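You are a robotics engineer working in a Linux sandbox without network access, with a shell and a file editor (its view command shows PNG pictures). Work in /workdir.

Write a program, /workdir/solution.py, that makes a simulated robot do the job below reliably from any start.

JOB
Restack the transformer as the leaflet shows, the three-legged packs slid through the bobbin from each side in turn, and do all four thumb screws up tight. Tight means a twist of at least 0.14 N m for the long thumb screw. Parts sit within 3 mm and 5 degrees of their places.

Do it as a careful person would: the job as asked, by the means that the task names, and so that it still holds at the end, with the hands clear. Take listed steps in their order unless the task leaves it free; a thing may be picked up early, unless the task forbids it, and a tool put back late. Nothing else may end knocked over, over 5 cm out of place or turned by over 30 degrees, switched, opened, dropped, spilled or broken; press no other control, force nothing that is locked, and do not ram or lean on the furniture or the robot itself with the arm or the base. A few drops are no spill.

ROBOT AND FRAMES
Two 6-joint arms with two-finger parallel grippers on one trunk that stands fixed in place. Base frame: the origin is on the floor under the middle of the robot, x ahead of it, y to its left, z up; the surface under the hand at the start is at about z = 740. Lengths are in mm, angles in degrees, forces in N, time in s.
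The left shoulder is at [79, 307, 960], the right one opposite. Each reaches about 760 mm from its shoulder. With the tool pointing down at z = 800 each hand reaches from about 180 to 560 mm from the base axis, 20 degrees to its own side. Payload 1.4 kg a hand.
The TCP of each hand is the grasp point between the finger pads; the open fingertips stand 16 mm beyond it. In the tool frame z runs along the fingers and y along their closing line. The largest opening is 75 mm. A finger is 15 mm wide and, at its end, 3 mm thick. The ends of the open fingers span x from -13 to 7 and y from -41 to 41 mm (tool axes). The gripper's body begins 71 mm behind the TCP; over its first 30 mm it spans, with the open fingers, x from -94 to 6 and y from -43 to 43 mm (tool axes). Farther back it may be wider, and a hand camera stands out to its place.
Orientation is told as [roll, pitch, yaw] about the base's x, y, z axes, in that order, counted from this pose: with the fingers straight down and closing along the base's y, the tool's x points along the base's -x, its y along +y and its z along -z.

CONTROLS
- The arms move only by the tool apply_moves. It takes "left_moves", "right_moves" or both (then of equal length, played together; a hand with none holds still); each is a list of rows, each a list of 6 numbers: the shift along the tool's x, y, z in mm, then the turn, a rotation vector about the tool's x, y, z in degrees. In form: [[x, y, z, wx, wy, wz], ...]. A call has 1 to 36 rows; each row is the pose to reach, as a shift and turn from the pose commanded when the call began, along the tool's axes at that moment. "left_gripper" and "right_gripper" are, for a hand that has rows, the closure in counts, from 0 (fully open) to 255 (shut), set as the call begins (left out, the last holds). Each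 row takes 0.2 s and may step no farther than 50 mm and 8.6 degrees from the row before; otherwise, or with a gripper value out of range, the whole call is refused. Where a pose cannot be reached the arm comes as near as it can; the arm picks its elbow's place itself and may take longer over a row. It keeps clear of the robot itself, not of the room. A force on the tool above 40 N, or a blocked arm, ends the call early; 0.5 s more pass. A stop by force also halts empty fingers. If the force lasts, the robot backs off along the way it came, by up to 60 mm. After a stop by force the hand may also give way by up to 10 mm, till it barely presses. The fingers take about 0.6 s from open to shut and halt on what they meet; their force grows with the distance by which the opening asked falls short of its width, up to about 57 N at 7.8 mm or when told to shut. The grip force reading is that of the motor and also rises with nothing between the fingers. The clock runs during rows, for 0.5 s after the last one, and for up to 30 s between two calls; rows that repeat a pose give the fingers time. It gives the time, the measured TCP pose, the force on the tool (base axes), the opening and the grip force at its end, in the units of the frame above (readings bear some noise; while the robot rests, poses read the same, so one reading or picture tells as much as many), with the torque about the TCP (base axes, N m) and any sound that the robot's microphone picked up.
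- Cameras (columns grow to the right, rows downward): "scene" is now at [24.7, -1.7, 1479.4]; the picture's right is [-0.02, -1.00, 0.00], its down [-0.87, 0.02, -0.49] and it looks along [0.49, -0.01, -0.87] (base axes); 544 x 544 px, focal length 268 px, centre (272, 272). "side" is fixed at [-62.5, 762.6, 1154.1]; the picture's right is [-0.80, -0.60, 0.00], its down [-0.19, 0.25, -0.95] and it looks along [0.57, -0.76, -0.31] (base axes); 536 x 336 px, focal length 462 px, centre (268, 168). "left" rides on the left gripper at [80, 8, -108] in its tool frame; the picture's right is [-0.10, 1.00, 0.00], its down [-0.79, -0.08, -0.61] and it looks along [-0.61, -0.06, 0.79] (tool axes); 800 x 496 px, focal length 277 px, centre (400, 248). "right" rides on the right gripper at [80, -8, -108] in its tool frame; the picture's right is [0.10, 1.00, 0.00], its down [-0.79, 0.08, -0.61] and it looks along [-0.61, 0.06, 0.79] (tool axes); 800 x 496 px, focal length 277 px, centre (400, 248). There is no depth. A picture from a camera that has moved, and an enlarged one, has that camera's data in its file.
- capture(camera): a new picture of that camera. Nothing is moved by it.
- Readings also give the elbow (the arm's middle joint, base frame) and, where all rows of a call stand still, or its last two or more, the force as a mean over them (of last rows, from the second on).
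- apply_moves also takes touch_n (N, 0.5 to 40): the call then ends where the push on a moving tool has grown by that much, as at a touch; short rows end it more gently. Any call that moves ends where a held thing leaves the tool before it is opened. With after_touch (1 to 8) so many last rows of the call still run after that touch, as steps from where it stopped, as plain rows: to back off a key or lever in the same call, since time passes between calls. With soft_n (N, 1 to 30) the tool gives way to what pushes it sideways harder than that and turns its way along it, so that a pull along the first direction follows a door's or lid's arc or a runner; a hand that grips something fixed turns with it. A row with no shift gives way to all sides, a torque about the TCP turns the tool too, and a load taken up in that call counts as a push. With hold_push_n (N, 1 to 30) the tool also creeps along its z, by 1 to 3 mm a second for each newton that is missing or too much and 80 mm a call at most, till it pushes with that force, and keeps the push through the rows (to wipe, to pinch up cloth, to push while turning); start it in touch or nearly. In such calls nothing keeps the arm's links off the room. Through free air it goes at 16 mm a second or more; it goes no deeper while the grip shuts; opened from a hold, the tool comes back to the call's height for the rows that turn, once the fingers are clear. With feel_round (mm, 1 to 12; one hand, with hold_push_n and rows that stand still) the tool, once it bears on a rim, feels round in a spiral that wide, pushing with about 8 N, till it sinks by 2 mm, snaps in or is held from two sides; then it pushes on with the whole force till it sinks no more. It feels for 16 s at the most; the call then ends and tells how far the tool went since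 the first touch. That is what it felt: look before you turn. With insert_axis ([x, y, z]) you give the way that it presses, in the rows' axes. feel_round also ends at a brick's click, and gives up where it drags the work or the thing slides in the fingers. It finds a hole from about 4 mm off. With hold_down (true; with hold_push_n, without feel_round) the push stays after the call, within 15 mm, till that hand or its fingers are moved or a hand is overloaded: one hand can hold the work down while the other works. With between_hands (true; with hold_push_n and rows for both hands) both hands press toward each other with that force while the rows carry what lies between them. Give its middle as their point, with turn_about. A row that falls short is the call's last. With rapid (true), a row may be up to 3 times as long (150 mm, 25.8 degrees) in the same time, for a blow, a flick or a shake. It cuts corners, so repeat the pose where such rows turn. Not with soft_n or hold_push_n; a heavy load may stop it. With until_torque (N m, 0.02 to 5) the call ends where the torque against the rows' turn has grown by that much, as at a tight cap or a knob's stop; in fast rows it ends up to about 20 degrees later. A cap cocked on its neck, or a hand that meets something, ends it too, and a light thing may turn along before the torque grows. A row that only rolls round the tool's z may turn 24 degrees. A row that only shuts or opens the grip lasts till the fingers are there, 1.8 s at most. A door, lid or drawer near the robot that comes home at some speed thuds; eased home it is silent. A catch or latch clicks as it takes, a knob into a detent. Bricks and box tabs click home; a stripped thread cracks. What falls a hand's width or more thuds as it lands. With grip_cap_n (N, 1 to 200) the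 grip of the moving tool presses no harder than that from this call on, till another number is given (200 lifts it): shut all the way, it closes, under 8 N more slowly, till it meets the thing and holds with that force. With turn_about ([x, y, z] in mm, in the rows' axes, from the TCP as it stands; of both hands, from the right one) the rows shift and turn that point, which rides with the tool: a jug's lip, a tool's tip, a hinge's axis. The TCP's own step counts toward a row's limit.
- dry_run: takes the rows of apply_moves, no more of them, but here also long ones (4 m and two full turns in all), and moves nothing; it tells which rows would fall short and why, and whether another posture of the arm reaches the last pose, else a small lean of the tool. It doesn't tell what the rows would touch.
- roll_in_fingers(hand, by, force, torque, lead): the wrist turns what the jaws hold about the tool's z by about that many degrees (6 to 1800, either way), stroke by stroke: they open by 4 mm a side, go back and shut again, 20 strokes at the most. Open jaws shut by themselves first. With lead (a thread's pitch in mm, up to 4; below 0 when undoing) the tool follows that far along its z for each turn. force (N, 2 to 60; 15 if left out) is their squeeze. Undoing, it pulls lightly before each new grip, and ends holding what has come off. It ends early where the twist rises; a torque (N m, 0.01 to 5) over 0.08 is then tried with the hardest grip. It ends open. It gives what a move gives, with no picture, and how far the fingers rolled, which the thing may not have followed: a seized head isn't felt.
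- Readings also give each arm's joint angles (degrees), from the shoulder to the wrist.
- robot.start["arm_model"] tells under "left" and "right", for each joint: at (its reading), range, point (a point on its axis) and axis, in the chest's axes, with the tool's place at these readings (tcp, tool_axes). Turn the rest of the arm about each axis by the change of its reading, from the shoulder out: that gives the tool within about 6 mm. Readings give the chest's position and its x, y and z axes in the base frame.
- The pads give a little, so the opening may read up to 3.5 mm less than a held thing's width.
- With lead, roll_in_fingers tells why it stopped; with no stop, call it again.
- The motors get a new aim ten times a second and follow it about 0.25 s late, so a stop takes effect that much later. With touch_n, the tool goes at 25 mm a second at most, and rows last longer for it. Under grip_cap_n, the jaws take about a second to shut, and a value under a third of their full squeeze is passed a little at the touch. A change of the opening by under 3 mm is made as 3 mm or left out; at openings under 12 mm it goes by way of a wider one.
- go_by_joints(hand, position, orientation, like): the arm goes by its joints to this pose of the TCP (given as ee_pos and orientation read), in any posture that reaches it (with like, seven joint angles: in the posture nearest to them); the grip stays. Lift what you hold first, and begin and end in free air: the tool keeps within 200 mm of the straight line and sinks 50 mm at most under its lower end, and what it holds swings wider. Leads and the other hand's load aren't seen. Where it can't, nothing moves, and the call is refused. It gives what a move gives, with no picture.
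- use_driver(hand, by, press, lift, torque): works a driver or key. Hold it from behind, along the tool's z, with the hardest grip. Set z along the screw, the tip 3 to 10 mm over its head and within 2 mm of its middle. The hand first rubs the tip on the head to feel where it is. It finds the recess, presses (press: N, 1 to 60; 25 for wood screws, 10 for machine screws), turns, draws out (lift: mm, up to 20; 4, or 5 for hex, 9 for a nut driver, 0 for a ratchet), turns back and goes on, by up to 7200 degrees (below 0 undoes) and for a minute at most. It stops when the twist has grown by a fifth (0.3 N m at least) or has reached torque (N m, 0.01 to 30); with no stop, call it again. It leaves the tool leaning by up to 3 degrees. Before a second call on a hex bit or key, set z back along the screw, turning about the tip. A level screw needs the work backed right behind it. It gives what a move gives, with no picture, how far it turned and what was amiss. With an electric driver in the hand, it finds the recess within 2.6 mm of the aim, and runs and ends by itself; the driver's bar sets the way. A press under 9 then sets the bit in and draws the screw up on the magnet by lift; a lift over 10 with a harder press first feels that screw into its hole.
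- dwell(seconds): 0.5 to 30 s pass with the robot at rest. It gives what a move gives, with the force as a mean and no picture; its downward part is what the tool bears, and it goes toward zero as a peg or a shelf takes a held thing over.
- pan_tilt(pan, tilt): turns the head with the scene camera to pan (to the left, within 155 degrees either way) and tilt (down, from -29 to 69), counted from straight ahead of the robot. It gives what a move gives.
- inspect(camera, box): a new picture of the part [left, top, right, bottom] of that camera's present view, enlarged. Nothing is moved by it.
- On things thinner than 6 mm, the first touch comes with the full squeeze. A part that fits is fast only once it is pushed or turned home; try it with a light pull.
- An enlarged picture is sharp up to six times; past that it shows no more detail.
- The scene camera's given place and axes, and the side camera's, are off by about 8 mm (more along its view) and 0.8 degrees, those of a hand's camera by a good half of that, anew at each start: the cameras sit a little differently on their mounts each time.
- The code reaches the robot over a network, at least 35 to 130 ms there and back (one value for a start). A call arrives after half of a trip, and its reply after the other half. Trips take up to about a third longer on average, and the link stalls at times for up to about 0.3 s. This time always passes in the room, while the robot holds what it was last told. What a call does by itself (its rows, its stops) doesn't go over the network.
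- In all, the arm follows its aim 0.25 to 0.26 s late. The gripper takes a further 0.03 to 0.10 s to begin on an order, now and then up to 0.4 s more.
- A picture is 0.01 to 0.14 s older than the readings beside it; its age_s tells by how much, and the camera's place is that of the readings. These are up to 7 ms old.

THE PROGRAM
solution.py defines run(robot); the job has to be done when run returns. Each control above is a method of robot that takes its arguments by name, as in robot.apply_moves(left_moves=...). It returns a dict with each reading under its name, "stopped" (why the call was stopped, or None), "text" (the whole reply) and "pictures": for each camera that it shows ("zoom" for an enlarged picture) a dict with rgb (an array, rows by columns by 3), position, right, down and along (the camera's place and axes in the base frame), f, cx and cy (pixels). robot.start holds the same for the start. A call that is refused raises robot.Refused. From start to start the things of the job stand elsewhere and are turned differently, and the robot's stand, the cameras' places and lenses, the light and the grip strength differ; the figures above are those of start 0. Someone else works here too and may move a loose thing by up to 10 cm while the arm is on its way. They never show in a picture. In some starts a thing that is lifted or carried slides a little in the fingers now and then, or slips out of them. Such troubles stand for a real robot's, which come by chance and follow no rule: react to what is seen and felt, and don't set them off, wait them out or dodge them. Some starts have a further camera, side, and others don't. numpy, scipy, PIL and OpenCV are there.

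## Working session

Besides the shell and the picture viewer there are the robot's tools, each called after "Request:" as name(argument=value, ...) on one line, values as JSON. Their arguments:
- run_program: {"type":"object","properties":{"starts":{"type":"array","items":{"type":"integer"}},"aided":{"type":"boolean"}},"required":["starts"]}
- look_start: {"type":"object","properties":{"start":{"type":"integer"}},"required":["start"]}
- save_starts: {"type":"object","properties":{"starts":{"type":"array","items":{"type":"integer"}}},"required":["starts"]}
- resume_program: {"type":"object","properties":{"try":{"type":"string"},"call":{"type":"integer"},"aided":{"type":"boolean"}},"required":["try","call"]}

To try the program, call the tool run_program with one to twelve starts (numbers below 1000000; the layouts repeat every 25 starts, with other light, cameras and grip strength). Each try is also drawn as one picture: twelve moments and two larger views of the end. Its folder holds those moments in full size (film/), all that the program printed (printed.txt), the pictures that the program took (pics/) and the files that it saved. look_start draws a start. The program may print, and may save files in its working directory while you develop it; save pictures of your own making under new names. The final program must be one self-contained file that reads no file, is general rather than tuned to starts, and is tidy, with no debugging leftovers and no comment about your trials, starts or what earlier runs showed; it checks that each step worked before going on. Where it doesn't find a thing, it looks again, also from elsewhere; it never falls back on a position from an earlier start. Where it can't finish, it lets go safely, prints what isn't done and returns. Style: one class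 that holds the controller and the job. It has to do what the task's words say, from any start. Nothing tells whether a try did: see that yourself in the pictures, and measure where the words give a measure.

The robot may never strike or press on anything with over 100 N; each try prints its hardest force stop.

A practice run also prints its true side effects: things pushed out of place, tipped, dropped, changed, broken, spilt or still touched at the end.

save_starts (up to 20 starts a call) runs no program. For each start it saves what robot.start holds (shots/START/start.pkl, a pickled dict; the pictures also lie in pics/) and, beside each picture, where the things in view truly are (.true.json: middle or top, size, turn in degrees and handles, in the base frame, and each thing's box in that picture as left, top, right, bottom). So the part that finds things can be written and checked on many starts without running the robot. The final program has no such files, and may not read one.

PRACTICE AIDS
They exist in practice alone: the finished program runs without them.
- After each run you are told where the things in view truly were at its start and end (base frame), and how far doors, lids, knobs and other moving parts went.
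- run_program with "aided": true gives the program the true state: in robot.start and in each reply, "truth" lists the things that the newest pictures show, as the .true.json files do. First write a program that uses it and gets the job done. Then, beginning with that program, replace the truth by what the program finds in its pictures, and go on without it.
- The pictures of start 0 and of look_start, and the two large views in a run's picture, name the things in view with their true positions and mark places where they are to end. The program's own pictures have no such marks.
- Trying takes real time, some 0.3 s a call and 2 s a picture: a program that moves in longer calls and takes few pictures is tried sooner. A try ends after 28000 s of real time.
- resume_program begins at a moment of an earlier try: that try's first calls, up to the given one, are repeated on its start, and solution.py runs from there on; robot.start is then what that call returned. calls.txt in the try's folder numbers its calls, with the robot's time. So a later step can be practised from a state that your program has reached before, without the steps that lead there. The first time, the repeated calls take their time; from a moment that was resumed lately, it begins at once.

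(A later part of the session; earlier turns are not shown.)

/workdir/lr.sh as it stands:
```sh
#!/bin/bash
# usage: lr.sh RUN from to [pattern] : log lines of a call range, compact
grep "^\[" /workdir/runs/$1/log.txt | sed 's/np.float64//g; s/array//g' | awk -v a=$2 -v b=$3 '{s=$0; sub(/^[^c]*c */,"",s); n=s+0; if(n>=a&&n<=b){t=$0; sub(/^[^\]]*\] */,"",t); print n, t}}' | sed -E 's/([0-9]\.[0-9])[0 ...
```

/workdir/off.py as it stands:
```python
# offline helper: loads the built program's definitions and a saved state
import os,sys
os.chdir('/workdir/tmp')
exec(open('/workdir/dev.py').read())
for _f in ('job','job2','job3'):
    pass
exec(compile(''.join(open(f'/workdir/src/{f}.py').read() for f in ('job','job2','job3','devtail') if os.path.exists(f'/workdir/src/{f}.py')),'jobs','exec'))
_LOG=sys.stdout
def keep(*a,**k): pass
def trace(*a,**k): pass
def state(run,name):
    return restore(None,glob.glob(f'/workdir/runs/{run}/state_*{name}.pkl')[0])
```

```bash
cd /workdir && for s in 0 1 8 10 13 15; do echo "== $s"; grep -E "STEP|ASIDE|NOPICK|LAID|TROUBLE|GAVE|END|gripped|SOUND|anew|found thumb|STOP" runs/044_start$s/log.txt | sed -n '1,200p' | awk 'f||/STEP|ASIDE/{f=1;print}' | cut -c1-210; done
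```

```text
== 0
[ 207 c  45 t 101 cpu  32] STEP bracket left 0.2  w 2 [ 18.19 409.33 -25.76 -11.45  10.03  80.66] [ 15.  53.  74.  44.  73. -66.] ['clam 16 410 -20 y172 t13']
[ 207 c  45 t 101 cpu  32] STEP bracket right 0.4  w 2 [  -1.87 -378.56  -21.9     0.1    -0.69  111.93] [ -3.  42.  95.  31. 111.  65.] ['clam -4 -379 -15 y-158 t0']
[ 237 c  45 t 101 cpu  46] ASIDE thumb screw right 4.9  w 18 [ 124.49  -50.23  -13.    101.47   11.94 -134.97] [27. 68. 54. 17. 98. 12.] ['long 149 -43 -20 y-26 t72']
[ 286 c  55 t 137 cpu  52]   gripped 16.4 57.4
[ 328 c  64 t 155 cpu  56] LAID [-125.47  -43.64  -10.58   85.42   35.73  -84.56] ['long -113 -21 -16 y124 t83']
[ 330 c  64 t 155 cpu  57] STEP thumb screw left 2.0  w 18 [-125.47  -43.64  -10.58   85.42   35.73  -84.56] [-54.  62.  61.  64.  76.  64.] ['long -113 -21 -16 y124 t83']
[ 363 c  64 t 155 cpu  67] ASIDE thumb screw right 7.7  w 8 [  82.59 -226.79  -13.    -58.58   67.18   66.42] [  9.  55.  73.  33.  75. -69.] ['long 78 -253 -16 y-163 t83']
[ 383 c  67 t 170 cpu  69]   anew 0.58 [-0.16 -0.15  0.59  2.68 -0.39  0.87]
[ 390 c  67 t 170 cpu  73]   found thumb screw 0.51 [ 191.53 -215.69  -25.     72.2    58.33  -81.86] 0 -1 1
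[ 411 c  71 t 183 cpu  75]   gripped 7.0 56.8
[ 438 c  80 t 195 cpu  76] LAID [-94.92 -89.72 -12.13 -33.38  80.75  61.19] ['long -107 -115 -16 y-56 t83']
[ 439 c  80 t 195 cpu  76] STEP thumb screw left 2.1  w 18 [-94.92 -89.72 -12.13 -33.38  80.75  61.19] [-36.  63.  60.  57. 103. -97.] ['long -107 -115 -16 y-56 t83']
[ 448 c  80 t 195 cpu  81] ASIDE thumb screw right 8.2  w 18 [ 140.65 -126.96  -13.     82.92   30.58 -117.64] [ 19.  67.  54.  23.  84. -27.] ['long 159 -111 -21 y0 t69']
[ 463 c  82 t 204 cpu  83]   anew 0.53 [-1.78  2.91 -0.06  0.06 -0.17 -3.3 ]
[ 485 c  89 t 217 cpu  85]   gripped 16.0 56.7
[ 513 c  98 t 232 cpu  86] LAID [-125.37 -330.6   -11.56  -83.32   47.94   95.64] ['long -109 -352 -16 y-124 t83']
[ 515 c  98 t 232 cpu  87] STEP thumb screw right 1.8  w 18 [-125.37 -330.6   -11.56  -83.32   47.94   95.64] [  14.   25.  131.   19.  102. -104.] ['long -109 -352 -16 y-124 t83']
[ 559 c 101 t 242 cpu 100]   found thumb screw 0.67 [-127.3   -45.6   -13.     83.8    48.69  -95.03] 0 -1 1
[ 559 c 101 t 242 cpu 100]   found thumb screw 0.5 [216.21 -17.31 -25.    76.54  54.97 -86.79] 0 -1 0
[ 582 c 104 t 251 cpu 103]   found thumb screw 0.75 [-122.85 -328.74  -13.    -84.05   48.46   95.3 ] 0 -1 1
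[ 609 c 107 t 257 cpu 109]   found thumb screw 0.83 [-93.49 -92.47 -13.   -42.95  74.62  48.7 ] 0 -1 1
[ 623 c 109 t 270 cpu 111]   anew 0.0 [14.09 -1.62  0.   -0.   -0.    2.64]
[ 633 c 110 t 270 cpu 115]   found thumb screw 0.62 [ 144.24 -163.5   -13.    -53.55   69.86   60.72] 0 -1 1
[ 633 c 110 t 270 cpu 115] TROUBLE no hand can take a thumb screw ['woun -107 38 5 y-15 t0', 'stra -95 255 -11 y-90 t0', 'thre -95 -166 -11 y-89 t0', 'stra -95 -255 -11 y-90 t0', 'thre -95 166 -11 y90 t0', 'str
[ 659 c 120 t 281 cpu 120] STEP thumb screw right 2.3  w 18 [-122.8  -329.11  -13.    -84.07   48.44   95.32] [  14.   26.  130.   19.  102. -104.] ['long -109 -352 -16 y-124 t83']
[ 659 c 120 t 281 cpu 120] END
== 1
[ 228 c  42 t 103 cpu  30] STEP bracket left 0.3  w 2 [ 23.71 361.93 -21.37   3.53  -1.03 -15.51] [ -2.  33. 111.  21.  90.  16.] ['clam 25 364 -15 y74 t0']
[ 228 c  42 t 103 cpu  30] STEP bracket right 1.8  w 2 [-159.68 -324.64  -21.31    6.07   -7.28 -107.75] [-16.   4. 156.  11.  89. -92.] ['clam -158 -325 -15 y-18 t0']
[ 235 c  42 t 103 cpu  33] STEP thumb screw right 4.2  w 18 [-113.43 -291.9   -13.    -87.4    45.24   99.1 ] [-16.  14. 142.  15.  97.  34.] ['stra -95 -255 -11 y-90 t0', 'long -98 -313 -16 y-119 t83']
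[ 284 c  42 t 103 cpu  48] STEP thumb screw right 6.6  w 8 [   0.37 -201.33  -13.    -94.25   37.95  106.87] [  6.  29. 118.  19. 105.  44.] ['thre 10 -165 -11 y-90 t0', 'long 19 -220 -16 y-109 t83']
[ 336 c  50 t 138 cpu  55]   gripped 7.0 58.9
[ 363 c  59 t 151 cpu  57] LAID [-110.58   -0.96  -11.76   83.19   47.95  -95.79] ['long -97 22 -16 y-3 t83']
[ 367 c  59 t 151 cpu  59] STEP thumb screw left 2.8  w 18 [-110.58   -0.96  -11.76   83.19   47.95  -95.79] [-65.  66.  53.  72.  78.  56.] ['long -97 22 -16 y-3 t83']
[ 408 c  59 t 151 cpu  70] STEP thumb screw right 9.8  w 8 [  80.1  -248.94  -13.    -75.45   55.84   85.55] [ -5.  30. 126. -10.  99.  70.] ['long 86 -274 -16 y-141 t83']
[ 462 c  68 t 180 cpu  78]   found thumb screw 0.6 [  80.96 -248.67  -13.    -75.12   56.1    85.18] 1 1.6 2
[ 462 c  68 t 180 cpu  78] NOPICK ['long 86 -274 -16 y-141 t83']
[ 510 c  68 t 180 cpu 101] ASIDE thumb screw right 8.2 C w 12 [  80.96 -248.67  -13.    -75.12   56.1    85.18] [ -8.  29. 128. -17.  71. -21.] ['long 86 -274 -16 y-141 t83']
[ 542 c  71 t 211 cpu 102]   anew 0.54 [-1.67  0.03  0.27 -0.4   0.05 -3.29]
[ 568 c  75 t 223 cpu 107]   gripped 10.7 59.1
[ 593 c  83 t 235 cpu 109] LAID [-110.63  -74.95  -11.21    0.15   96.02   95.72] ['long -124 -97 -16 y-37 t83']
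[ 593 c  83 t 235 cpu 109] STEP thumb screw right 1.9  w 18 [-110.63  -74.95  -11.21    0.15   96.02   95.72] [ 40.  33. 114.  37.  93. -25.] ['long -124 -97 -16 y-37 t83']
[ 608 c  87 t 238 cpu 115]   found thumb screw 0.49 [198.62 -11.34 -25.    42.11  74.95 -47.74] 0 -1 1
[ 621 c  87 t 238 cpu 124] ASIDE thumb screw right 8.3  w 18 [198.62 -11.34 -25.    42.11  74.95 -47.74] [ 29.  70.  48.  43. 124.  81.] ['long 185 11 -28 y42 t83']
[ 640 c  90 t 259 cpu 125]   anew 0.49 [ 2.11 -0.29  0.19 -0.28 -0.38  4.28]
[ 649 c  94 t 266 cpu 126]   gripped 16.3 59.3
[ 667 c 102 t 279 cpu 127] LAID [ 99.15 118.39 -13.34 -73.86  43.12  49.15] ['long 99 90 -16 y-178 t83']
[ 668 c 102 t 279 cpu 127] STEP thumb screw left 3.4  w 18 [ 99.15 118.39 -13.34 -73.86  43.12  49.15] [ -20.   62.   62.   55.  102. -109.] ['long 99 90 -16 y-178 t83']
[ 668 c 102 t 279 cpu 127] END
== 8
[ 219 c  43 t  89 cpu  31] STEP bracket right 4.7  w 66 [  45.48 -402.88  -23.1     2.31 -126.93  126.59] [-27.  65.  68.  66.  65.  64.] ['clam 45 -410 -27 y81 t90']
[ 220 c  43 t  89 cpu  32] STEP bracket left 5.4  w 66 [-34.33 355.23 -11.17 -53.27  83.93 -92.34] [ 6. 55. 81. 67. 81. 31.] ['clam -22 363 -15 y154 t0']
[ 280 c  43 t  89 cpu  49] STEP thumb screw right 6.3  w 18 [  76.99 -226.58  -13.     73.27   57.52  -83.08] [  4.  38. 110.  17.  80. 110.] ['long 84 -200 -16 y140 t83']
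[ 339 c  53 t 127 cpu  54]   gripped 16.4 51.2
[ 380 c  63 t 147 cpu  58] LAID [-110.86  -75.77  -11.62  -51.27   66.66   36.83] ['long -123 -100 -16 y-57 t83']
[ 381 c  63 t 147 cpu  58] STEP thumb screw right 1.8  w 18 [-110.86  -75.77  -11.62  -51.27   66.66   36.83] [48. 54. 78. 65. 93. -7.] ['long -123 -100 -16 y-57 t83']
[ 413 c  63 t 147 cpu  67] ASIDE thumb screw right 7.4  w 18 [ 162.53 -319.69  -25.     44.69   91.34  -38.17] [  4.  60.  65.  43. 112.  58.] ['long 146 -298 -20 y-114 t99']
[ 457 c  74 t 177 cpu  69]   gripped 16.1 50.4
[ 486 c  83 t 193 cpu  71] LAID [-110.49   28.86  -10.06  -33.57   80.99   60.91] ['long -122 2 -16 y-38 t83']
[ 487 c  83 t 193 cpu  71] STEP thumb screw left 1.5  w 18 [-110.49   28.86  -10.06  -33.57   80.99   60.91] [-29.  33. 117.  33. 106. -89.] ['long -122 2 -16 y-38 t83']
[ 558 c  92 t 211 cpu  85]   found thumb screw 0.63 [ 141.32 -186.89  -13.    -52.01   70.63   58.97] 0 -1 2
[ 585 c  92 t 211 cpu  98] ASIDE thumb screw right 8.8 C w 12 [ 141.32 -186.89  -13.    -52.01   70.63   58.97] [14. 63. 53. 51. 95. 36.] ['long 132 -213 -16 y-172 t83']
[ 639 c 103 t 257 cpu 108]   gripped 10.8 50.5
[ 663 c 111 t 269 cpu 109] LAID [-110.36   88.93  -10.36  -22.93   86.87   72.94] ['long -121 65 -16 y-57 t83']
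[ 663 c 111 t 269 cpu 109] STEP thumb screw left 1.8  w 18 [-110.36   88.93  -10.36  -22.93   86.87   72.94] [-20.  30. 123.  33. 105. -79.] ['long -121 65 -16 y-57 t83']
[ 679 c 118 t 275 cpu 115]   found thumb screw 0.51 [148.69  -0.17 -12.63  53.72  52.44 -79.01] 0 -1 1
[ 690 c 118 t 275 cpu 122] ASIDE thumb screw left 5.2  w 18 [148.69  -0.17 -12.63  53.72  52.44 -79.01] [-19.  73.  40.  54. 131.  66.] ['long 133 -4 -11 y-34 t118']
[ 709 c 121 t 294 cpu 124]   anew 0.49 [  5.17  14.3   -0.3    5.89  17.66 142.52]
[ 712 c 122 t 298 cpu 125] NOPICK ['long 133 -4 -11 y-34 t118']
[ 721 c 122 t 298 cpu 132] STEP thumb screw left 6.4  w 18 [153.86  14.13 -12.93 -37.43  76.13  42.79] [-26.  70.  43.  59. 104. 104.] ['long 133 -4 -11 y-34 t118']
[ 731 c 125 t 308 cpu 133]   anew 0.62 [  1.68  -9.09  -2.34  -0.16   0.11 -21.6 ]
[ 733 c 126 t 311 cpu 133] NOPICK ['long 133 -4 -11 y-34 t118']
[ 883 c 126 t 311 cpu 271] ASIDE thumb screw right 19.3 C w 4 [152.97  -1.7  -25.     9.8  125.38  -5.03] [ 25.  71.  45.  52.  45. -97.] ['long 133 -4 -11 y-34 t118']
[ 912 c 130 t 353 cpu 273]   anew 0.63 [  4.19   2.35   1.7   -2.3  -19.23   2.79]
[ 916 c 131 t 357 cpu 274] NOPICK ['long 133 -4 -11 y-34 t118']
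[ 973 c 131 t 357 cpu 331] ASIDE thumb screw left 12.1  w 4 [156.69   2.9  -25.   -19.96 118.7   11.52] [-19.  71.  45.  51. 110. -54.] ['long 133 -4 -11 y-34 t118']
[1007 c 139 t 405 cpu 333]   gripped 2.5 51.0
[1028 c 147 t 419 cpu 334] LAID [101.33 210.19 -11.27  69.29  52.94 -61.06] ['long 98 240 -16 y173 t83']
[1036 c 147 t 419 cpu 342] STEP thumb screw left 3.3  w 18 [101.33 210.19 -11.27  69.29  52.94 -61.06] [ -5.  54.  72.  58.  82. -95.] ['long 98 240 -16 y173 t83']
[1036 c 147 t 419 cpu 342] END
== 10
[ 227 c  45 t 101 cpu  34] STEP bracket right 0.0  w 2 [  -0.   -359.42  -21.42   -1.28    0.53    9.59] [-16.  38. 103.  34.  88. -26.] ['clam 0 -357 -15 y100 t0']
[ 228 c  45 t 101 cpu  34] STEP bracket left 5.3  w 66 [-99.51 412.51 -23.72 -90.31  -6.41   7.08] [ 36.  38. 124.  35. 118. -60.] ['clam -100 419 -27 y-82 t90']
[ 230 c  45 t 101 cpu  35] STEP thumb screw right 4.7  w 18 [  76.47 -219.84  -13.     68.73   60.82  -77.93] [-10.  42. 103.  27.  76.  85.] ['long 89 -217 -13 y56 t76', 'long 80 -192 -16 y18 t83']
[ 266 c  45 t 101 cpu  45] ASIDE thumb screw right 3.4  w 18 [ 142.68 -322.75  -13.     12.03   82.19  -13.64] [-9. 58. 65. 43. 93.  7.] ['long 117 -314 -16 y99 t83']
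[ 296 c  52 t 126 cpu  48]   gripped 16.2 51.2
[ 323 c  60 t 139 cpu  49] LAID [-111.64   74.08  -13.4   -33.35   80.92   60.94] ['long -125 50 -16 y177 t83']
[ 323 c  60 t 139 cpu  50] STEP thumb screw left 2.4  w 18 [-111.64   74.08  -13.4   -33.35   80.92   60.94] [-37.  37. 110.  32. 106. -98.] ['long -125 50 -16 y177 t83']
[ 337 c  60 t 139 cpu  57] ASIDE thumb screw left 4.5  w 18 [131.53  86.04 -13.   -92.21  18.84 130.83] [-31.  55.  75.  17.  87.  -7.] ['long 154 75 -21 y-59 t71']
[ 360 c  64 t 156 cpu  61]   found thumb screw 0.58 [131.54  83.3  -13.   -93.79  16.57 133.07] 0 1.4 1
[ 374 c  69 t 169 cpu  62]   gripped 16.2 50.8
[ 400 c  77 t 182 cpu  64] LAID [-109.77  -29.82  -11.2   -33.36   80.32   61.22] ['long -123 -50 -16 y177 t83']
[ 401 c  77 t 182 cpu  64] STEP thumb screw right 1.8  w 18 [-109.77  -29.82  -11.2   -33.36   80.32   61.22] [ 42.  41. 100.  49.  93. -18.] ['long -123 -50 -16 y177 t83']
[ 424 c  77 t 182 cpu  72] ASIDE thumb screw left 5.1  w 18 [131.54  83.3  -13.   -93.79  16.57 133.07] [-31.  62.  58.  35.  87. -11.] []
[ 444 c  80 t 198 cpu  74]   anew 0.07 [  0.04   7.46   0.95   7.26 -12.1  101.82]
[ 459 c  82 t 200 cpu  78] NOPICK []
[ 520 c  93 t 222 cpu  91]   found thumb screw 0.71 [  87.74 -191.7   -13.    -68.75   60.8    77.96] 0 1.7 1
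[ 590 c  96 t 249 cpu 112]   found thumb screw 0.71 [-110.97  -28.51  -13.    -44.16   74.13   50.07] 0 -1 1
[ 615 c 100 t 260 cpu 118]   found thumb screw 0.79 [-112.65   74.43  -13.    -44.02   74.19   49.91] 0 -1 1
[ 635 c 104 t 273 cpu 124]   found thumb screw 0.66 [  75.47 -221.62  -13.     69.26   60.44  -78.54] 0 -1 1
[ 646 c 106 t 285 cpu 126]   anew 0.62 [-0.13  1.59 -0.31  0.37  0.19  0.38]
[ 654 c 107 t 285 cpu 131]   found thumb screw 0.63 [  88.12 -192.94  -13.    -67.93   61.36   77.03] 0 2.0 1
[ 654 c 107 t 285 cpu 131] TROUBLE no hand can take a thumb screw ['woun 97 20 5 y-168 t0', 'stra -95 255 -11 y-90 t0', 'thre -95 -165 -11 y-90 t0', 'stra -95 -255 -11 y-90 t0', 'thre -95 166 -11 y90 t0', 'stra
[ 674 c 117 t 296 cpu 138] STEP thumb screw right 2.5  w 18 [-109.92  -26.93  -13.    -44.04   74.18   49.94] [ 44.  48.  89.  60.  95. -17.] ['long -123 -50 -16 y177 t83']
[ 674 c 117 t 296 cpu 138] END
== 13
[ 222 c  40 t  98 cpu  30] STEP bracket left 1.3  w 2 [-69.27 313.48 -21.37   2.4   -3.37 -92.56] [ 12.  37. 103.  38. 100. 107.] ['clam -67 313 -15 y-2 t0']
[ 231 c  40 t  98 cpu  31] ASIDE bracket right 6.8  w 2 [  79.89 -406.95  -23.55   -6.19  123.9  -123.25] [ -4.  56.  72.  27.  84. -10.] ['clam 80 -414 -27 y95 t90']
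[ 255 c  47 t 112 cpu  33]   gripped 1.7 50.1
[ 287 c  56 t 127 cpu  34] LAID [-125.05  -75.03  -22.      0.      0.    -60.  ] ['clam -126 -75 -15 y32 t0']
[ 287 c  56 t 127 cpu  34] STEP bracket right 1.4  w 2 [-125.05  -75.03  -22.      0.      0.    -60.  ] [ 35.  50.  82.  46.  55. -85.] ['clam -126 -75 -15 y32 t0']
[ 319 c  56 t 127 cpu  47] ASIDE thumb screw right 3.3  w 18 [ -39.15 -216.89  -13.     -0.39   82.82    0.44] [21. 50. 81. 41. 92. 20.] ['long -67 -216 -16 y-117 t83']
[ 370 c  63 t 160 cpu  56]   gripped 16.3 50.2
[ 392 c  71 t 171 cpu  57] LAID [-124.53   16.27   -9.4     0.15   75.66    0.17] ['long -149 17 -17 y-123 t80']
[ 393 c  71 t 171 cpu  57] STEP thumb screw left 1.6  w 18 [-124.53   16.27   -9.4     0.15   75.66    0.17] [-28.  50.  82.  52.  93. -26.] ['long -149 17 -17 y-123 t80']
[ 416 c  71 t 171 cpu  64] ASIDE thumb screw right 3.6  w 18 [  56.05 -245.19  -13.     84.25   48.28  -95.53] [ 13.  65.  51.  53.  76. -45.] ['long 69 -222 -16 y-5 t83']
[ 461 c  79 t 195 cpu  70]   gripped 16.3 50.0
[ 484 c  87 t 205 cpu  70] LAID [-126.2  -329.36  -11.48   63.11   63.62  -73.04] ['long -123 -304 -16 y26 t83']
[ 485 c  87 t 205 cpu  71] STEP thumb screw right 1.2  w 18 [-126.2  -329.36  -11.48   63.11   63.62  -73.04] [ -7.  33. 117.  33.  75.  83.] ['long -123 -304 -16 y26 t83']
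[ 521 c  91 t 210 cpu  79]   found thumb screw 0.5 [ 133.91 -130.45  -13.     68.66   60.86  -77.85] 0 -1 2
[ 545 c  91 t 210 cpu  88] ASIDE thumb screw right 10.9 C w 8 [ 133.91 -130.45  -13.     68.66   60.86  -77.85] [ 27.  75.  37.  36.  86. -64.] ['long 157 -124 -16 y19 t81']
[ 568 c  93 t 231 cpu  90]   anew 0.59 [ -2.85  -2.26   0.89 -10.72   9.35 -67.37]
[ 578 c  93 t 231 cpu  94] NOPICK ['long 157 -124 -16 y19 t81']
[ 622 c  97 t 253 cpu 108]   found thumb screw 0.63 [-122.58   14.52  -13.     -0.16   79.92    0.19] 0 -1 2
[ 644 c 101 t 266 cpu 113]   found thumb screw 0.71 [-123.97 -331.14  -13.     63.69   64.14  -72.21] 0 -1 2
[ 655 c 103 t 276 cpu 114]   anew 0.51 [-1.2   1.18  2.64 -0.57  2.22 26.02]
[ 659 c 103 t 276 cpu 117]   found thumb screw 0.65 [ 137.71 -219.23  -13.    -97.39   11.07  138.17] 0 -1 1
[ 666 c 104 t 276 cpu 121]   found thumb screw 0.49 [ 133.   -132.48  -13.     89.26   22.85 -126.64] 0 -1 1
[ 666 c 104 t 276 cpu 121] TROUBLE no hand can take a thumb screw ['woun -103 92 5 y-5 t0', 'stra -95 255 -11 y-90 t0', 'thre -95 -165 -11 y-90 t0', 'stra -95 -255 -11 y-90 t0', 'thre -95 166 -11 y90 t0', 'stra
[ 687 c 109 t 290 cpu 128] STEP thumb screw right 1.5  w 18 [-123.21 -331.33  -13.     63.27   64.4   -71.75] [ -7.  34. 116.  33.  75.  82.] ['long -123 -304 -16 y26 t83']
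[ 687 c 109 t 290 cpu 128] STEP thumb screw left 2.9  w 18 [-121.16   16.66  -13.      0.52   80.4    -0.62] [-28.  51.  81.  52.  92. -25.] ['long -149 17 -17 y-123 t80']
[ 687 c 109 t 290 cpu 128] END
== 15
[ 203 c  45 t  99 cpu  34] STEP bracket right -0.0  w 2 [ 104.71 -356.64  -21.34    0.26    1.47 -104.04] [-16.  45.  89.  46.  93.  88.] ['clam 107 -357 -15 y-15 t0']
[ 203 c  45 t  99 cpu  34] STEP bracket left 0.5  w 2 [ 29.08 386.56 -21.49   0.25  -2.3  162.85] [  8.  29. 118.  24.  93.  25.] ['clam 28 384 -15 y-107 t0']
[ 204 c  45 t  99 cpu  34] STEP thumb screw right 4.0  w 18 [-123.81 -291.08  -13.     -3.32   79.87    3.96] [ -1.  25. 132.  36.  92.  -5.] ['long -151 -293 -17 y-174 t79']
[ 229 c  45 t  99 cpu  45] ASIDE thumb screw right 3.5  w 18 [ 189.2  -198.99  -25.    -47.7    72.63   54.09] [  6.  54.  76.  37.  68. -58.] ['long 181 -225 -28 y152 t83']
[ 245 c  48 t 115 cpu  46]   anew 0.46 [ 2.93  2.66 -0.43  2.17 -0.84 -0.39]
[ 270 c  52 t 126 cpu  51]   gripped 16.2 59.1
[ 293 c  60 t 139 cpu  51] LAID [ 99.87 104.65 -11.01 -51.1   66.74  36.83] ['long 91 80 -16 y145 t83']
[ 295 c  60 t 139 cpu  52] STEP thumb screw left 1.8  w 18 [ 99.87 104.65 -11.01 -51.1   66.74  36.83] [-17.  58.  70.  56. 104. -78.] ['long 91 80 -16 y145 t83']
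[ 322 c  60 t 139 cpu  59] ASIDE thumb screw right 9.4  w 18 [-149.53 -205.41  -13.    -98.79   32.54  112.02] [  3.  25. 138.  35.  77.  38.] ['long -128 -221 -16 y-101 t83', 'long -163 -247 -20 y-165 t100']
[ 352 c  63 t 153 cpu  64]   found thumb screw 0.69 [-182.37 -228.76  -25.   -110.65   46.26   92.37] 0 -1 1
[ 369 c  67 t 164 cpu  65]   gripped 16.2 58.9
[ 393 c  75 t 177 cpu  66] LAID [-110.24   74.86  -10.81  -83.08   48.18   95.88] ['long -95 51 -16 y-124 t83']
[ 394 c  75 t 177 cpu  67] STEP thumb screw left 4.2  w 18 [-110.24   74.86  -10.81  -83.08   48.18   95.88] [-52.  26. 123.  22.  92.   7.] ['long -95 51 -16 y-124 t83']
[ 414 c  75 t 177 cpu  77] ASIDE thumb screw right 18.4 C w 4 [-182.37 -228.76  -25.   -110.65   46.26   92.37] [ 16.  24. 136.  45. 112.  82.] ['long -163 -247 -20 y-166 t100']
[ 446 c  82 t 202 cpu  82]   gripped 2.4 59.3
[ 452 c  84 t 204 cpu  83] TROUBLE there is no place to lay a thumb screw down ['woun -152 -27 5 y125 t0', 'stra -95 255 -11 y-90 t0', 'thre -95 -165 -11 y-90 t0', 'stra -95 -255 -11 y-90 t0', 'thre -95 166 -11
[ 510 c 103 t 224 cpu  89] STEP thumb screw right 3.0  w 18 [ 99.54 -45.73 -13.   -84.76  47.8   96.11] [ 29.  53.  74.  53. 100.  88.] ['long 113 -69 -16 y-141 t83']
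[ 510 c 103 t 224 cpu  89] END
```

```bash
cd /workdir && for s in 16 18 19 21 23 24; do echo "== $s"; grep -E "STEP|ASIDE|NOPICK|LAID|TROUBLE|GAVE|END|gripped|SOUND|anew|found thumb|STOP" runs/044_start$s/log.txt | sed -n '1,200p' | awk 'f||/STEP|ASIDE/{f=1;print}' | sed 's/^\[ *\([0-9]*\) c *\([0-9]*\) t *[0-9]* cpu *\([0-9]*\)\]/c\2 u\3/; s/  */ /g; s/thumb screw/scr/' | cut -c1-150; done
```

```text
== 16
c45 u34 STEP bracket left 0.4 w 2 [-75.93 402.18 -33.02 -1.41 -1.16 -15.26] [ 18. 30. 121. 5. 106. 29.] ['clam -79 401 -20 y66 t25']
c45 u35 STEP bracket right 3.5 w 66 [ 101.06 -387.89 -21.92 7.78 -13.62 85.14] [-16. 61. 67. 24. 73. -0.] ['clam 100 -383 -15 y163 t0']
c45 u36 STEP scr right 4.0 w 18 [ 68.89 -315.1 -13. 73.08 57.67 -82.86] [-13. 59. 69. 42. 77. 91.] ['long 75 -289 -16 y139 t83']
c45 u36 STEP scr right 3.9 w 18 [-138.37 -284.37 -13. -70.89 59.28 80.39] [ 16. 25. 135. 12. 107. -81.] ['long -134 -310 -16 y-144 t83']
c45 u43 ASIDE scr left 5.1 w 18 [119.85 32.73 -13. -95.11 22.42 125.35] [-27. 65. 59. 12. 91. -1.] ['long 142 21 -19 y-29 t74']
c48 u47 found scr 0.64 [120.66 32.45 -13. -94.31 22.57 125.44] 0 1.4 1
c52 u48 gripped 16.2 51.2
c60 u49 LAID [-125.05 -59.61 -10.77 -85.42 35.33 84.54] ['long -111 -81 -16 y-124 t83']
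c60 u50 STEP scr right 2.3 w 18 [-125.05 -59.61 -10.77 -85.42 35.33 84.54] [ 32. 42. 95. 47. 101. 94.] ['long -111 -81 -16 y-124 t83']
c60 u57 ASIDE scr left 5.6 w 18 [120.66 32.45 -13. -94.31 22.57 125.44] [-27. 65. 59. 12. 92. -0.] []
c63 u58 anew 0.07 [ 11.4 -5.02 0.42 -6.92 -5.38 -49.12]
c65 u61 NOPICK []
c76 u75 found scr 0.64 [ 136.85 -266.89 -13. 59.39 66.72 -67.34] 0 -1 1
c76 u85 ASIDE scr right 11.5 C w 12 [ 136.85 -266.89 -13. 59.39 66.72 -67.34] [ 3. 70. 45. 36. 97. 5.] ['long 132 -237 -16 y32 t83']
c87 u89 gripped 10.7 51.5
c97 u93 LAID [-94.94 92.05 -11.42 -58.39 58.59 24.54] ['long -108 66 -16 y157 t83']
c97 u93 STEP scr left 1.1 w 18 [-94.94 92.05 -11.42 -58.39 58.59 24.54] [-24. 45. 92. 42. 98. -85.] ['long -108 66 -16 y157 t83']
c97 u93 END
== 18
c45 u37 ASIDE bracket right 0.6 w 2 [ 12.07 -337.43 -21.71 -0.75 0.21 -83.24] [ 13. 47. 85. 47. 77. -83.] ['clam 14 -337 -15 y7 t0']
c52 u40 gripped 1.5 58.2
c60 u41 LAID [-110.1 -75.42 -22. -0. -0. -120. ] ['clam -107 -77 -15 y-30 t0']
c60 u41 STEP bracket left 0.5 w 2 [-110.1 -75.42 -22. -0. -0. -120. ] [-41. 40. 98. 42. 99. 81.] ['clam -107 -77 -15 y-30 t0']
c60 u41 STEP bracket left 0.4 w 2 [-103.85 344.83 -21.73 -0.54 1.03 -158.21] [ 27. 32. 113. 27. 89. 8.] ['clam -103 342 -15 y-68 t0']
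c60 u43 STEP scr right 6.0 w 18 [ -65.89 -304.19 -13. 114.73 8.48 -130.09] [ 21. 24. 130. 1. 93. 12.] ['long -39 -300 -16 y73 t83']
c68 u46 gripped 16.0 58.3
c77 u48 LAID [-111.9 13.03 -11.88 82.85 48.02 -95.91] ['long -100 36 -16 y125 t83']
c77 u49 STEP scr left 2.1 w 18 [-111.9 13.03 -11.88 82.85 48.02 -95.91] [-43. 35. 113. 37. 76. 79.] ['long -100 36 -16 y125 t83']
c77 u63 ASIDE scr right 4.7 w 18 [ 71.02 -274.62 -13. -45.19 73.71 51.24] [ 7. 45. 103. -2. 48. -43.] ['long 59 -298 -16 y-51 t83']
c84 u68 gripped 16.0 58.0
c93 u69 LAID [ -80.33 -330.52 -12.43 -42.59 73.83 49.05] ['long -91 -355 -16 y-56 t83']
c93 u70 STEP scr right 1.7 w 18 [ -80.33 -330.52 -12.43 -42.59 73.83 49.05] [ 24. 47. 92. 53. 95. -34.] ['long -91 -355 -16 y-56 t83']
c93 u80 STEP scr left 9.1 w 8 [173.9 -28.53 -25. -62.91 73.23 62.82] [-18. 64. 63. 23. 111. 83.] ['long 159 -66 -28 y-6 t83']
c97 u82 anew 0.43 [-12.65 -10.37 -0.28 10.24 -0.78 9.29]
c99 u86 NOPICK ['long 159 -66 -28 y-6 t83']
c99 u100 ASIDE scr left 9.0 C w 12 [ 168.78 -100.1 -25. -28.37 95.95 24.24] [-20. 77. 36. 32. 118. 28.] ['long 146 -114 -20 y95 t99', 'long 159 -66 -2
c102 u101 anew 0.54 [-0.48 2.14 0.82 1.67 -2.26 5.27]
c107 u107 gripped 10.8 57.8
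c116 u108 LAID [ -4.19 -331.03 -9.74 -21.57 79.77 24.26] ['long -29 -343 -16 y146 t83']
c116 u108 STEP scr right 1.0 w 18 [ -4.19 -331.03 -9.74 -21.57 79.77 24.26] [ 15. 57. 68. 61. 88. -14.] ['long -29 -343 -16 y146 t83']
c125 u115 found scr 0.61 [158.46 -40.64 -25. -61.83 77.05 58.81] 0 -1 1
c125 u128 ASIDE scr left 9.8 C w 12 [158.46 -40.64 -25. -61.83 77.05 58.81] [-21. 67. 55. 24. 86. -6.] ['long 159 -66 -28 y-6 t83']
c128 u129 anew 0.45 [-15.66 6.4 12.83 24.92 0.56 29.02]
c130 u132 found scr 0.51 [160.2 -39.44 -25. -63.21 64.43 71.68] 1 -1 1
c130 u132 NOPICK ['long 159 -66 -28 y-6 t83']
c139 u138 found scr 0.64 [158.44 -40.79 -25. -61.81 77.06 58.79] 1 -1 1
c139 u150 ASIDE scr left 9.8 C w 12 [158.44 -40.79 -25. -61.81 77.06 58.79] [-21. 67. 55. 24. 86. -6.] ['long 159 -66 -28 y-6 t83']
c142 u151 anew 0.42 [-16.68 8.2 12.95 25.66 0.58 32.1 ]
c144 u155 found scr 0.49 [159.56 -40.31 -25. -62.67 64.77 71.06] 2 -1 1
c144 u155 NOPICK ['long 159 -66 -28 y-6 t83']
c153 u162 found scr 0.62 [158.49 -40.51 -25. -61.85 77.04 58.83] 2 -1 1
c153 u174 ASIDE scr left 9.8 C w 12 [158.49 -40.51 -25. -61.85 77.04 58.83] [-21. 67. 55. 24. 86. -6.] ['long 159 -66 -28 y-6 t83']
c156 u175 anew 0.5 [-10.35 6.56 11.56 23.05 0.52 26.27]
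c161 u177 gripped 0.0 44.4
c164 u180 NOPICK ['long 154 -67 -28 y-10 t83']
c173 u187 found scr 0.53 [143.86 -41.73 -13. -61.03 65.76 69.2 ] 0 -1 1
c173 u187 STEP scr left 5.5 w 18 [143.86 -41.73 -13. -61.03 65.76 69.2 ] [-14. 72. 44. 51. 101. -95.] ['long 154 -67 -28 y-10 t83']
c173 u187 END
== 19
c40 u32 STEP bracket right 2.0 w 2 [ 17.03 -368.42 -21.72 -1.21 -1.16 85.02] [ -21. 64. 54. 71. 65. -110.] ['clam 15 -368 -15 y175 t0']
c40 u32 STEP bracket left 1.8 w 2 [ -5.8 383.27 -21.66 -1.22 -1.59 124.49] [ 14. 38. 112. 6. 135. 56.] ['clam -8 382 -15 y-146 t0']
c40 u32 STEP scr right 3.2 w 18 [ 27.43 -215. -13. -100.93 29.8 114.45] [ 3. 53. 75. 40. 101. 32.] ['stra 10 -255 -11 y-90 t0', 'long 50 -229 -16 y-98
c40 u33 STEP scr right 4.3 w 18 [ -79.75 -285.65 -13. -112.98 11.6 128.11] [ -8. 33. 113. 19. 92. 1.] ['stra -95 -255 -11 y-90 t0', 'long -54 -291 -16
c40 u33 STEP scr right 5.9 w 18 [110.16 -19.54 -13. 72.12 58.38 -81.78] [ 15. 70. 49. 46. 83. 112.] ['long 116 7 -16 y13 t83']
c47 u35 gripped 16.4 52.0
c56 u37 LAID [-125.62 -14.49 -12.11 33.43 80.63 -61.27] ['long -139 10 -16 y39 t83']
c56 u37 STEP scr right 1.4 w 18 [-125.62 -14.49 -12.11 33.43 80.63 -61.27] [24. 43. 97. 44. 84. 82.] ['long -139 10 -16 y39 t83']
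c56 u51 ASIDE scr right 15.7 C w 4 [164.92 20.73 -25. 25.31 98.71 -20.83] [ 25. 69. 52. 26. 100. 60.] ['long 141 33 -19 y-116 t101']
c59 u53 anew 0.41 [ -18.37 5.47 11.16 -33.19 -4.47 -106.42]
c64 u58 gripped 2.3 51.9
c73 u59 LAID [-124.72 332.21 -7.83 -58.56 57.97 24.91] ['long -138 304 -16 y-36 t83']
c73 u59 STEP scr left 1.3 w 18 [-124.72 332.21 -7.83 -58.56 57.97 24.91] [ 2. 35. 109. 39. 94. -62.] ['long -138 304 -16 y-36 t83']
c73 u59 END
== 21
c45 u33 STEP bracket right 1.8 w 2 [-111.33 -340.81 -21.72 -0.37 0.97 -107.94] [ -4. 38. 103. 48. 115. 103.] ['clam -109 -341 -15 y-18 t0']
c45 u75 ASIDE bracket left 6.3 C w 66 [ 97.2 299.47 -21.62 -1.43 1.46 -99.33] [-2. 62. 60. 34. 92. 8.] ['clam 99 299 -15 y-9 t0']
c53 u77 gripped 64.6 58.7
c61 u78 LAID [-125.74 -29.55 -22. -0. -0. -150. ] ['clam -125 -28 -15 y-60 t0']
c61 u78 STEP bracket right 0.9 w 2 [-125.74 -29.55 -22. -0. -0. -150. ] [ 37. 33. 115. 9. 93. 4.] ['clam -125 -28 -15 y-60 t0']
c61 u80 STEP scr right 2.4 w 18 [-164.2 -204.03 -13. -45.48 59.62 64.53] [ 24. 33. 115. 38. 95. -53.] ['long -171 -228 -21 y-179 t69']
c61 u81 STEP scr right 3.8 w 18 [ -15.07 -315.79 -13. 26.48 79.75 -30.03] [-8. 66. 52. 70. 88. 26.] ['long -37 -299 -16 y-152 t83']
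c61 u89 ASIDE scr right 7.2 w 8 [ 82.53 -229.69 -13. 58.26 67.35 -66.06] [ 8. 58. 67. 43. 108. 86.] ['long 79 -202 -16 y33 t83']
c65 u91 anew 0.56 [-0.66 2.02 1.62 -2.23 -0.39 -1.71]
c69 u96 gripped 7.0 59.1
c77 u97 LAID [-126.23 74.85 -11.91 -51.24 66.42 36.86] ['long -142 53 -16 y160 t83']
c77 u97 STEP scr left 1.7 w 18 [-126.23 74.85 -11.91 -51.24 66.42 36.86] [-25. 46. 92. 45. 103. -84.] ['long -142 53 -16 y160 t83']
c88 u110 found scr 0.62 [ 136.27 -298. -13. 70.66 47.68 -93.99] 0 -1 1
c88 u119 ASIDE scr right 12.7 C w 12 [ 136.27 -298. -13. 70.66 47.68 -93.99] [ 1. 70. 43. 39. 100. -1.] ['long 146 -272 -20 y27 t72']
c97 u123 gripped 10.6 58.3
c106 u125 LAID [-113.54 -91.45 -8.65 22.22 87.03 -73.39] ['long -127 -65 -9 y16 t97']
c106 u125 STEP scr right 1.2 w 18 [-113.54 -91.45 -8.65 22.22 87.03 -73.39] [17. 45. 95. 46. 76. 74.] ['long -127 -65 -9 y16 t97']
c106 u125 END
== 23
c42 u32 ASIDE bracket right 0.7 w 2 [-118.71 -341.34 -21.17 3.99 -5.1 -117.07] [ 5. 31. 116. 29. 92. -59.] ['clam -116 -342 -15 y-28 t0']
c52 u34 gripped 1.3 57.1
c60 u35 LAID [-125.14 -60.96 -22. 0. 0. -60. ] ['clam -122 -59 -15 y30 t0']
c60 u35 STEP bracket left 0.9 w 2 [-125.14 -60.96 -22. 0. 0. -60. ] [-42. 44. 94. 21. 96. 15.] ['clam -122 -59 -15 y30 t0']
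c60 u35 STEP bracket left 0.8 w 2 [ -66.83 378.7 -21.74 -0.51 0.81 -160.77] [ 12. 30. 124. -4. 84. -6.] ['clam -66 376 -15 y-71 t0']
c60 u35 STEP scr right 3.1 w 18 [ 66.55 -210.78 -13. 74.19 56.82 -84.13] [ 5. 64. 58. 55. 78. 109.] ['long 74 -185 -16 y10 t83']
c60 u46 ASIDE scr left 9.7 w 4 [128.59 -50.79 -13. 45.73 73.49 -51.85] [-21. 76. 40. 26. 120. 30.] ['long 115 -27 -16 y53 t83']
c69 u53 gripped 2.1 56.6
c78 u54 LAID [-125.29 -331.57 -7.24 42.64 73.44 -49.48] ['long -140 -303 -16 y57 t83']
c78 u54 STEP scr right 0.9 w 18 [-125.29 -331.57 -7.24 42.64 73.44 -49.48] [-11. 42. 100. 48. 80. 48.] ['long -140 -303 -16 y57 t83']
c78 u64 ASIDE scr left 7.2 C w 12 [160.59 142.29 -25. -50.92 87.44 44.61] [ -9. 74. 43. 28. 105. 13.] ['long 149 118 -21 y127 t98']
c81 u65 anew 0.4 [-20.66 16.59 13.71 16.3 -4.17 31.62]
c88 u69 gripped 10.7 57.0
c97 u71 LAID [-125.07 89.5 -9.68 19.72 74.33 25.3 ] ['long -150 87 -17 y-100 t80']
c97 u72 STEP scr left 0.9 w 18 [-125.07 89.5 -9.68 19.72 74.33 25.3 ] [-25. 52. 80. 57. 91. -26.] ['long -150 87 -17 y-100 t80']
c125 u115 found scr 0.51 [ 32.92 -260.13 -13. 5.33 82.7 -6.04] 0 2.9 1
c134 u129 found scr 0.53 [ -13.06 172.23 -13. 118.26 1.64 -134.1 ] 0 3.2 1
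c134 u129 TROUBLE a scr is nowhere to be seen ['woun -99 21 5 y172 t0', 'stra -95 255 -11 y-90 t0', 'thre -95 -166 -11 y-90 t0', 'stra -95 -255 -11 y-
c166 u173 found scr 0.54 [ 32.51 -261.38 -13. 5.52 82.69 -6.26] 0 2.9 1
c175 u185 TROUBLE a scr is nowhere to be seen ['woun -99 21 5 y172 t0', 'stra -95 255 -11 y-90 t0', 'thre -95 -166 -11 y-90 t0', 'stra -95 -255 -11 y-
c185 u200 found scr 0.55 [ 134.97 -175.45 -13. -91.91 19.27 130.4 ] 0 -1 1
c185 u207 ASIDE scr right 16.4 C w 4 [ 134.97 -175.45 -13. -91.91 19.27 130.4 ] [11. 73. 43. 29. 85. 14.] ['long 158 -183 -17 y-89 t81']
c187 u209 anew 0.51 [-0.04 -0.25 0.8 0.81 2.07 0.79]
c197 u212 gripped 0.0 39.1
c200 u213 NOPICK ['long 154 -186 -21 y-99 t69']
c206 u223 found scr 0.57 [ 131.69 -178.27 -13. -88.88 23.34 126.11] 1 -0.9 1
c206 u223 found scr 0.55 [ 28.87 -175.05 -13. 2.96 82.78 -3.36] 0 3.2 0
c206 u230 ASIDE scr right 18.4 C w 4 [ 131.69 -178.27 -13. -88.88 23.34 126.11] [10. 75. 40. 30. 88. 18.] ['long 154 -186 -21 y-99 t69']
c218 u234 gripped 0.0 43.2
c221 u235 NOPICK ['long 74 -185 -16 y10 t83', 'long 153 -189 -21 y-111 t70']
c227 u245 found scr 0.55 [ 132.15 -174.78 -13. -82.89 30.61 117.61] 2 -1.0 1
== 24
c45 u37 STEP bracket left 0.5 w 2 [107.58 298.08 -21.74 -0.79 -0.44 34.92] [ 7. 54. 76. 17. 77. -25.] ['clam 106 300 -15 y125 t0']
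c45 u39 ASIDE bracket right 2.6 w 2 [ -65.1 -410.46 -33.73 -0.68 0.2 13.1 ] [ -3. 37. 108. 25. 86. -18.] ['clam -66 -408 -27 y103 t0']
c53 u41 gripped 1.4 54.9
c61 u42 LAID [-110.38 -76.05 -22. 0. 0. 60. ] ['clam -112 -74 -15 y150 t0']
c61 u42 STEP bracket left 0.8 w 2 [-110.38 -76.05 -22. 0. 0. 60. ] [-36. 46. 88. 42. 118. 83.] ['clam -112 -74 -15 y150 t0']
c61 u42 STEP scr left 5.8 w 18 [ 130.49 74.18 -13. 83.59 35.52 -111.19] [-18. 69. 47. 48. 91. 111.] ['long 149 91 -20 y1 t72']
c72 u45 gripped 16.0 55.0
c81 u47 LAID [-126.69 44.58 -9.66 -19.98 74.49 -25.39] ['long -153 44 -18 y101 t79']
c81 u48 STEP scr left 1.0 w 18 [-126.69 44.58 -9.66 -19.98 74.49 -25.39] [-24. 46. 89. 49. 94. -25.] ['long -153 44 -18 y101 t79']
c81 u48 STEP scr left 5.5 w 18 [-184.22 -42.01 -25. 123.59 31.55 -100.03] [-55. 35. 113. 26. 58. -83.] ['long -160 -30 -19 y134 t101']
c81 u54 ASIDE scr left 6.9 w 18 [165.11 25.74 -25. -17.8 100.86 14.41] [-18. 75. 40. 30. 79. -42.] ['long 141 14 -19 y107 t101']
c84 u56 anew 0.36 [ -14.56 -0.35 10.11 -34.98 -22.2 -151.03]
c87 u57 NOPICK ['long 141 14 -19 y107 t101']
c87 u68 ASIDE scr right 8.3 C w 12 [ 185.17 -231.1 -25. 57.54 67.75 -65.25] [14. 73. 44. 21. 95. -0.] ['long 181 -204 -28 y-146 t83']
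c90 u69 anew 0.57 [-0.32 -0.25 0.38 0.09 0.1 -0.56]
c98 u73 gripped 10.8 55.3
c107 u74 LAID [-125.5 -330.21 -11.25 -0.02 81.18 -50.01] ['long -149 -318 -17 y-107 t80']
c107 u75 STEP scr right 0.6 w 18 [-125.5 -330.21 -11.25 -0.02 81.18 -50.01] [ 2. 39. 104. 42. 85. 31.] ['long -149 -318 -17 y-107 t80']
c107 u80 ASIDE scr left 8.0 w 18 [169.48 26.46 -25. -16.86 99.23 14.07] [-18. 77. 36. 32. 80. -41.] ['long 141 14 -19 y107 t101']
c111 u81 anew 0.58 [-2.85 -0.31 0.87 0.08 -0.59 1.27]
c117 u83 gripped 16.4 55.3
c126 u85 LAID [-94.47 -0.17 -12.09 31.27 75.75 -12.38] ['long -121 16 -16 y64 t83']
c126 u85 STEP scr left 2.0 w 18 [-94.47 -0.17 -12.09 31.27 75.75 -12.38] [-31. 59. 66. 61. 92. -2.] ['long -121 16 -16 y64 t83']
c126 u85 END
```

```bash
cd /workdir && cat t78.py; ./lr.sh 044_start18 125 173 "refit|board|anew|found|at pick|options" | cut -c1-160 | head -50; python3 t78.py 044_start18 97 128 156 158
```

```text
exec(open('/workdir/off.py').read())
run=sys.argv[1]; calls=[int(a) for a in sys.argv[2:]]
ims=[]
for v in views(run):
    if v['call'] in calls:
        items=[(KINDS[t['kind']],t['T']) for t in v['things'] if not t['placed']]
        im=draw(v,items,gain=1.4); cv2.putText(im,str(v['call']),(5,25),0,0.8,(255,255,0),2); ims.append(im)
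show(ims,2,700/ims[0].shape[1])
125 refit bobbin 0.7 382 [-0.0 -0. -0.0 0.0 0.1 0.0]
125 refit three-legged pack 0.8 264 [0.1 -0.3 -0.5 0. -0.0 -0.2]
125 refit three-legged pack 0.8 264 [-0.0 0.8 0.0 -0.2 -0.0 0. ]
125 refit three-legged pack 0.8 300 [0.0 -0.2 -0.0 0.0 -0.0 -0.9]
125 refit three-legged pack 0.7 298 [0.4 2.4 -0.2 -0.0 -0.1 -0.4 ]
125 refit straight pack 0.7 144 [0.0 0.1 -0.1 0.0 0.0 0.1]
125 refit straight pack 0.7 144 [0.3 0.3 -0.5 -0.0 0.1 -0.1]
125 refit straight pack 0.7 144 [-0.2 0.2 -0.0 0. -0.0 0.4]
125 refit straight pack 0.7 144 [-0.0 -0.0 0.0 -0.0 0.0 -0.0]
125 refit bracket 0.7 206 [-0.1 -0.1 0.1 -0.0 -0. 0.0]
125 refit bracket 0.8 184 [1.8 -1.4 -0.1 -4.7 -3.9 -0.6]
125 refit thumb screw 0.6 149 [2. -3.8 -0.2 1.1 -0.6 4.1]
125 refit thumb screw 0.6 156 [2.5 -1.6 0.1 -2.1 1.4 -0.8]
125 refit thumb screw 0.6 139 [-3.2 2.1 -0.0 0.3 -0.4 1.4]
125 found thumb screw 0.6 [158.4 -40.6 -25. -61.8 77.0 58.8] 0 -1 1
125 options 0 []
125 options 1 []
125 options 2 []
125 options 3 [10.8]
128 board 0.5 184 [-1.3 -0.2 2.9 -0.0 -0.0 -0.1]
128 refit thumb screw 0.4 135 [3.5 10.7 0.1 -0.1 0.0 -7.3]
128 anew 0.4 [-15.6 6.4 12.8 24.9 0.5 29.0]
130 found thumb screw 0.5 [160.2 -39.4 -25. -63.2 64.4 71.6] 1 -1 1
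139 refit bobbin 0.7 382 [-0.2 -0.1 0.2 0.0 -0.0 0.0]
139 refit three-legged pack 0.8 264 [0.2 -0.0 -0.5 -0. -0.0 0.0]
139 refit three-legged pack 0.8 264 [0.0 0. -0.0 -0.0 -0.0 0.0]
139 refit three-legged pack 0.8 300 [-0.0 -0.0 0.1 0.0 -0.1 0.0]
139 refit three-legged pack 0.7 298 [0.0 0.0 -0.1 -0.0 -0.1 -0. ]
139 refit straight pack 0.7 144 [0.0 0.0 -0.1 0.0 0.0 0.0]
139 refit straight pack 0.7 144 [0.3 0.2 -0.5 -0.0 0.1 0. ]
139 refit straight pack 0.7 144 [0.0 -0.0 -0.0 0. -0.0 -0.0]
139 refit straight pack 0.7 144 [-0.0 0.0 0.0 -0.0 0.0 -0. ]
139 refit bracket 0.7 206 [-0.0 -0.1 0.1 -0.0 0. 0.0]
139 refit bracket 0.8 184 [0.0 -0.0 -0.0 -0.8 -0.4 -0.1]
139 refit thumb screw 0.6 149 [0.1 0.0 -0.2 1.1 -0.6 0.3]
139 refit thumb screw 0.6 156 [-0.0 0.0 0.2 -1.1 0.8 -0.7]
139 refit thumb screw 0.6 140 [0.0 -0.0 -0.0 0.5 -1.0 0.7]
139 found thumb screw 0.6 [158.4 -40.7 -25. -61.8 77.0 58.7] 1 -1 1
139 options 0 []
139 options 1 []
139 options 2 []
139 options 3 [12.8]
142 board 0.5 169 [-1.2 0.1 3.4 -0.0 -0.0 -0.0]
142 refit thumb screw 0.4 127 [3.7 1.0 0.4 1.0 -0.3 -7.1 ]
142 anew 0.4 [-16.6 8.2 12.9 25.6 0.5 32.1 ]
144 found thumb screw 0.4 [159.5 -40.3 -25. -62.6 64.7 71.0] 2 -1 1
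153 refit bobbin 0.7 382 [-0.2 -0.1 0.2 -0.0 0.0 0.0]
153 refit three-legged pack 0.8 264 [0.2 -0.0 -0.5 -0. -0.0 -0.0]
153 refit three-legged pack 0.8 264 [0.0 -0. -0.0 -0.0 0.0 -0. ]
153 refit three-legged pack 0.8 300 [-0.0 -0.0 0.0 0.0 -0.1 0. ]
```

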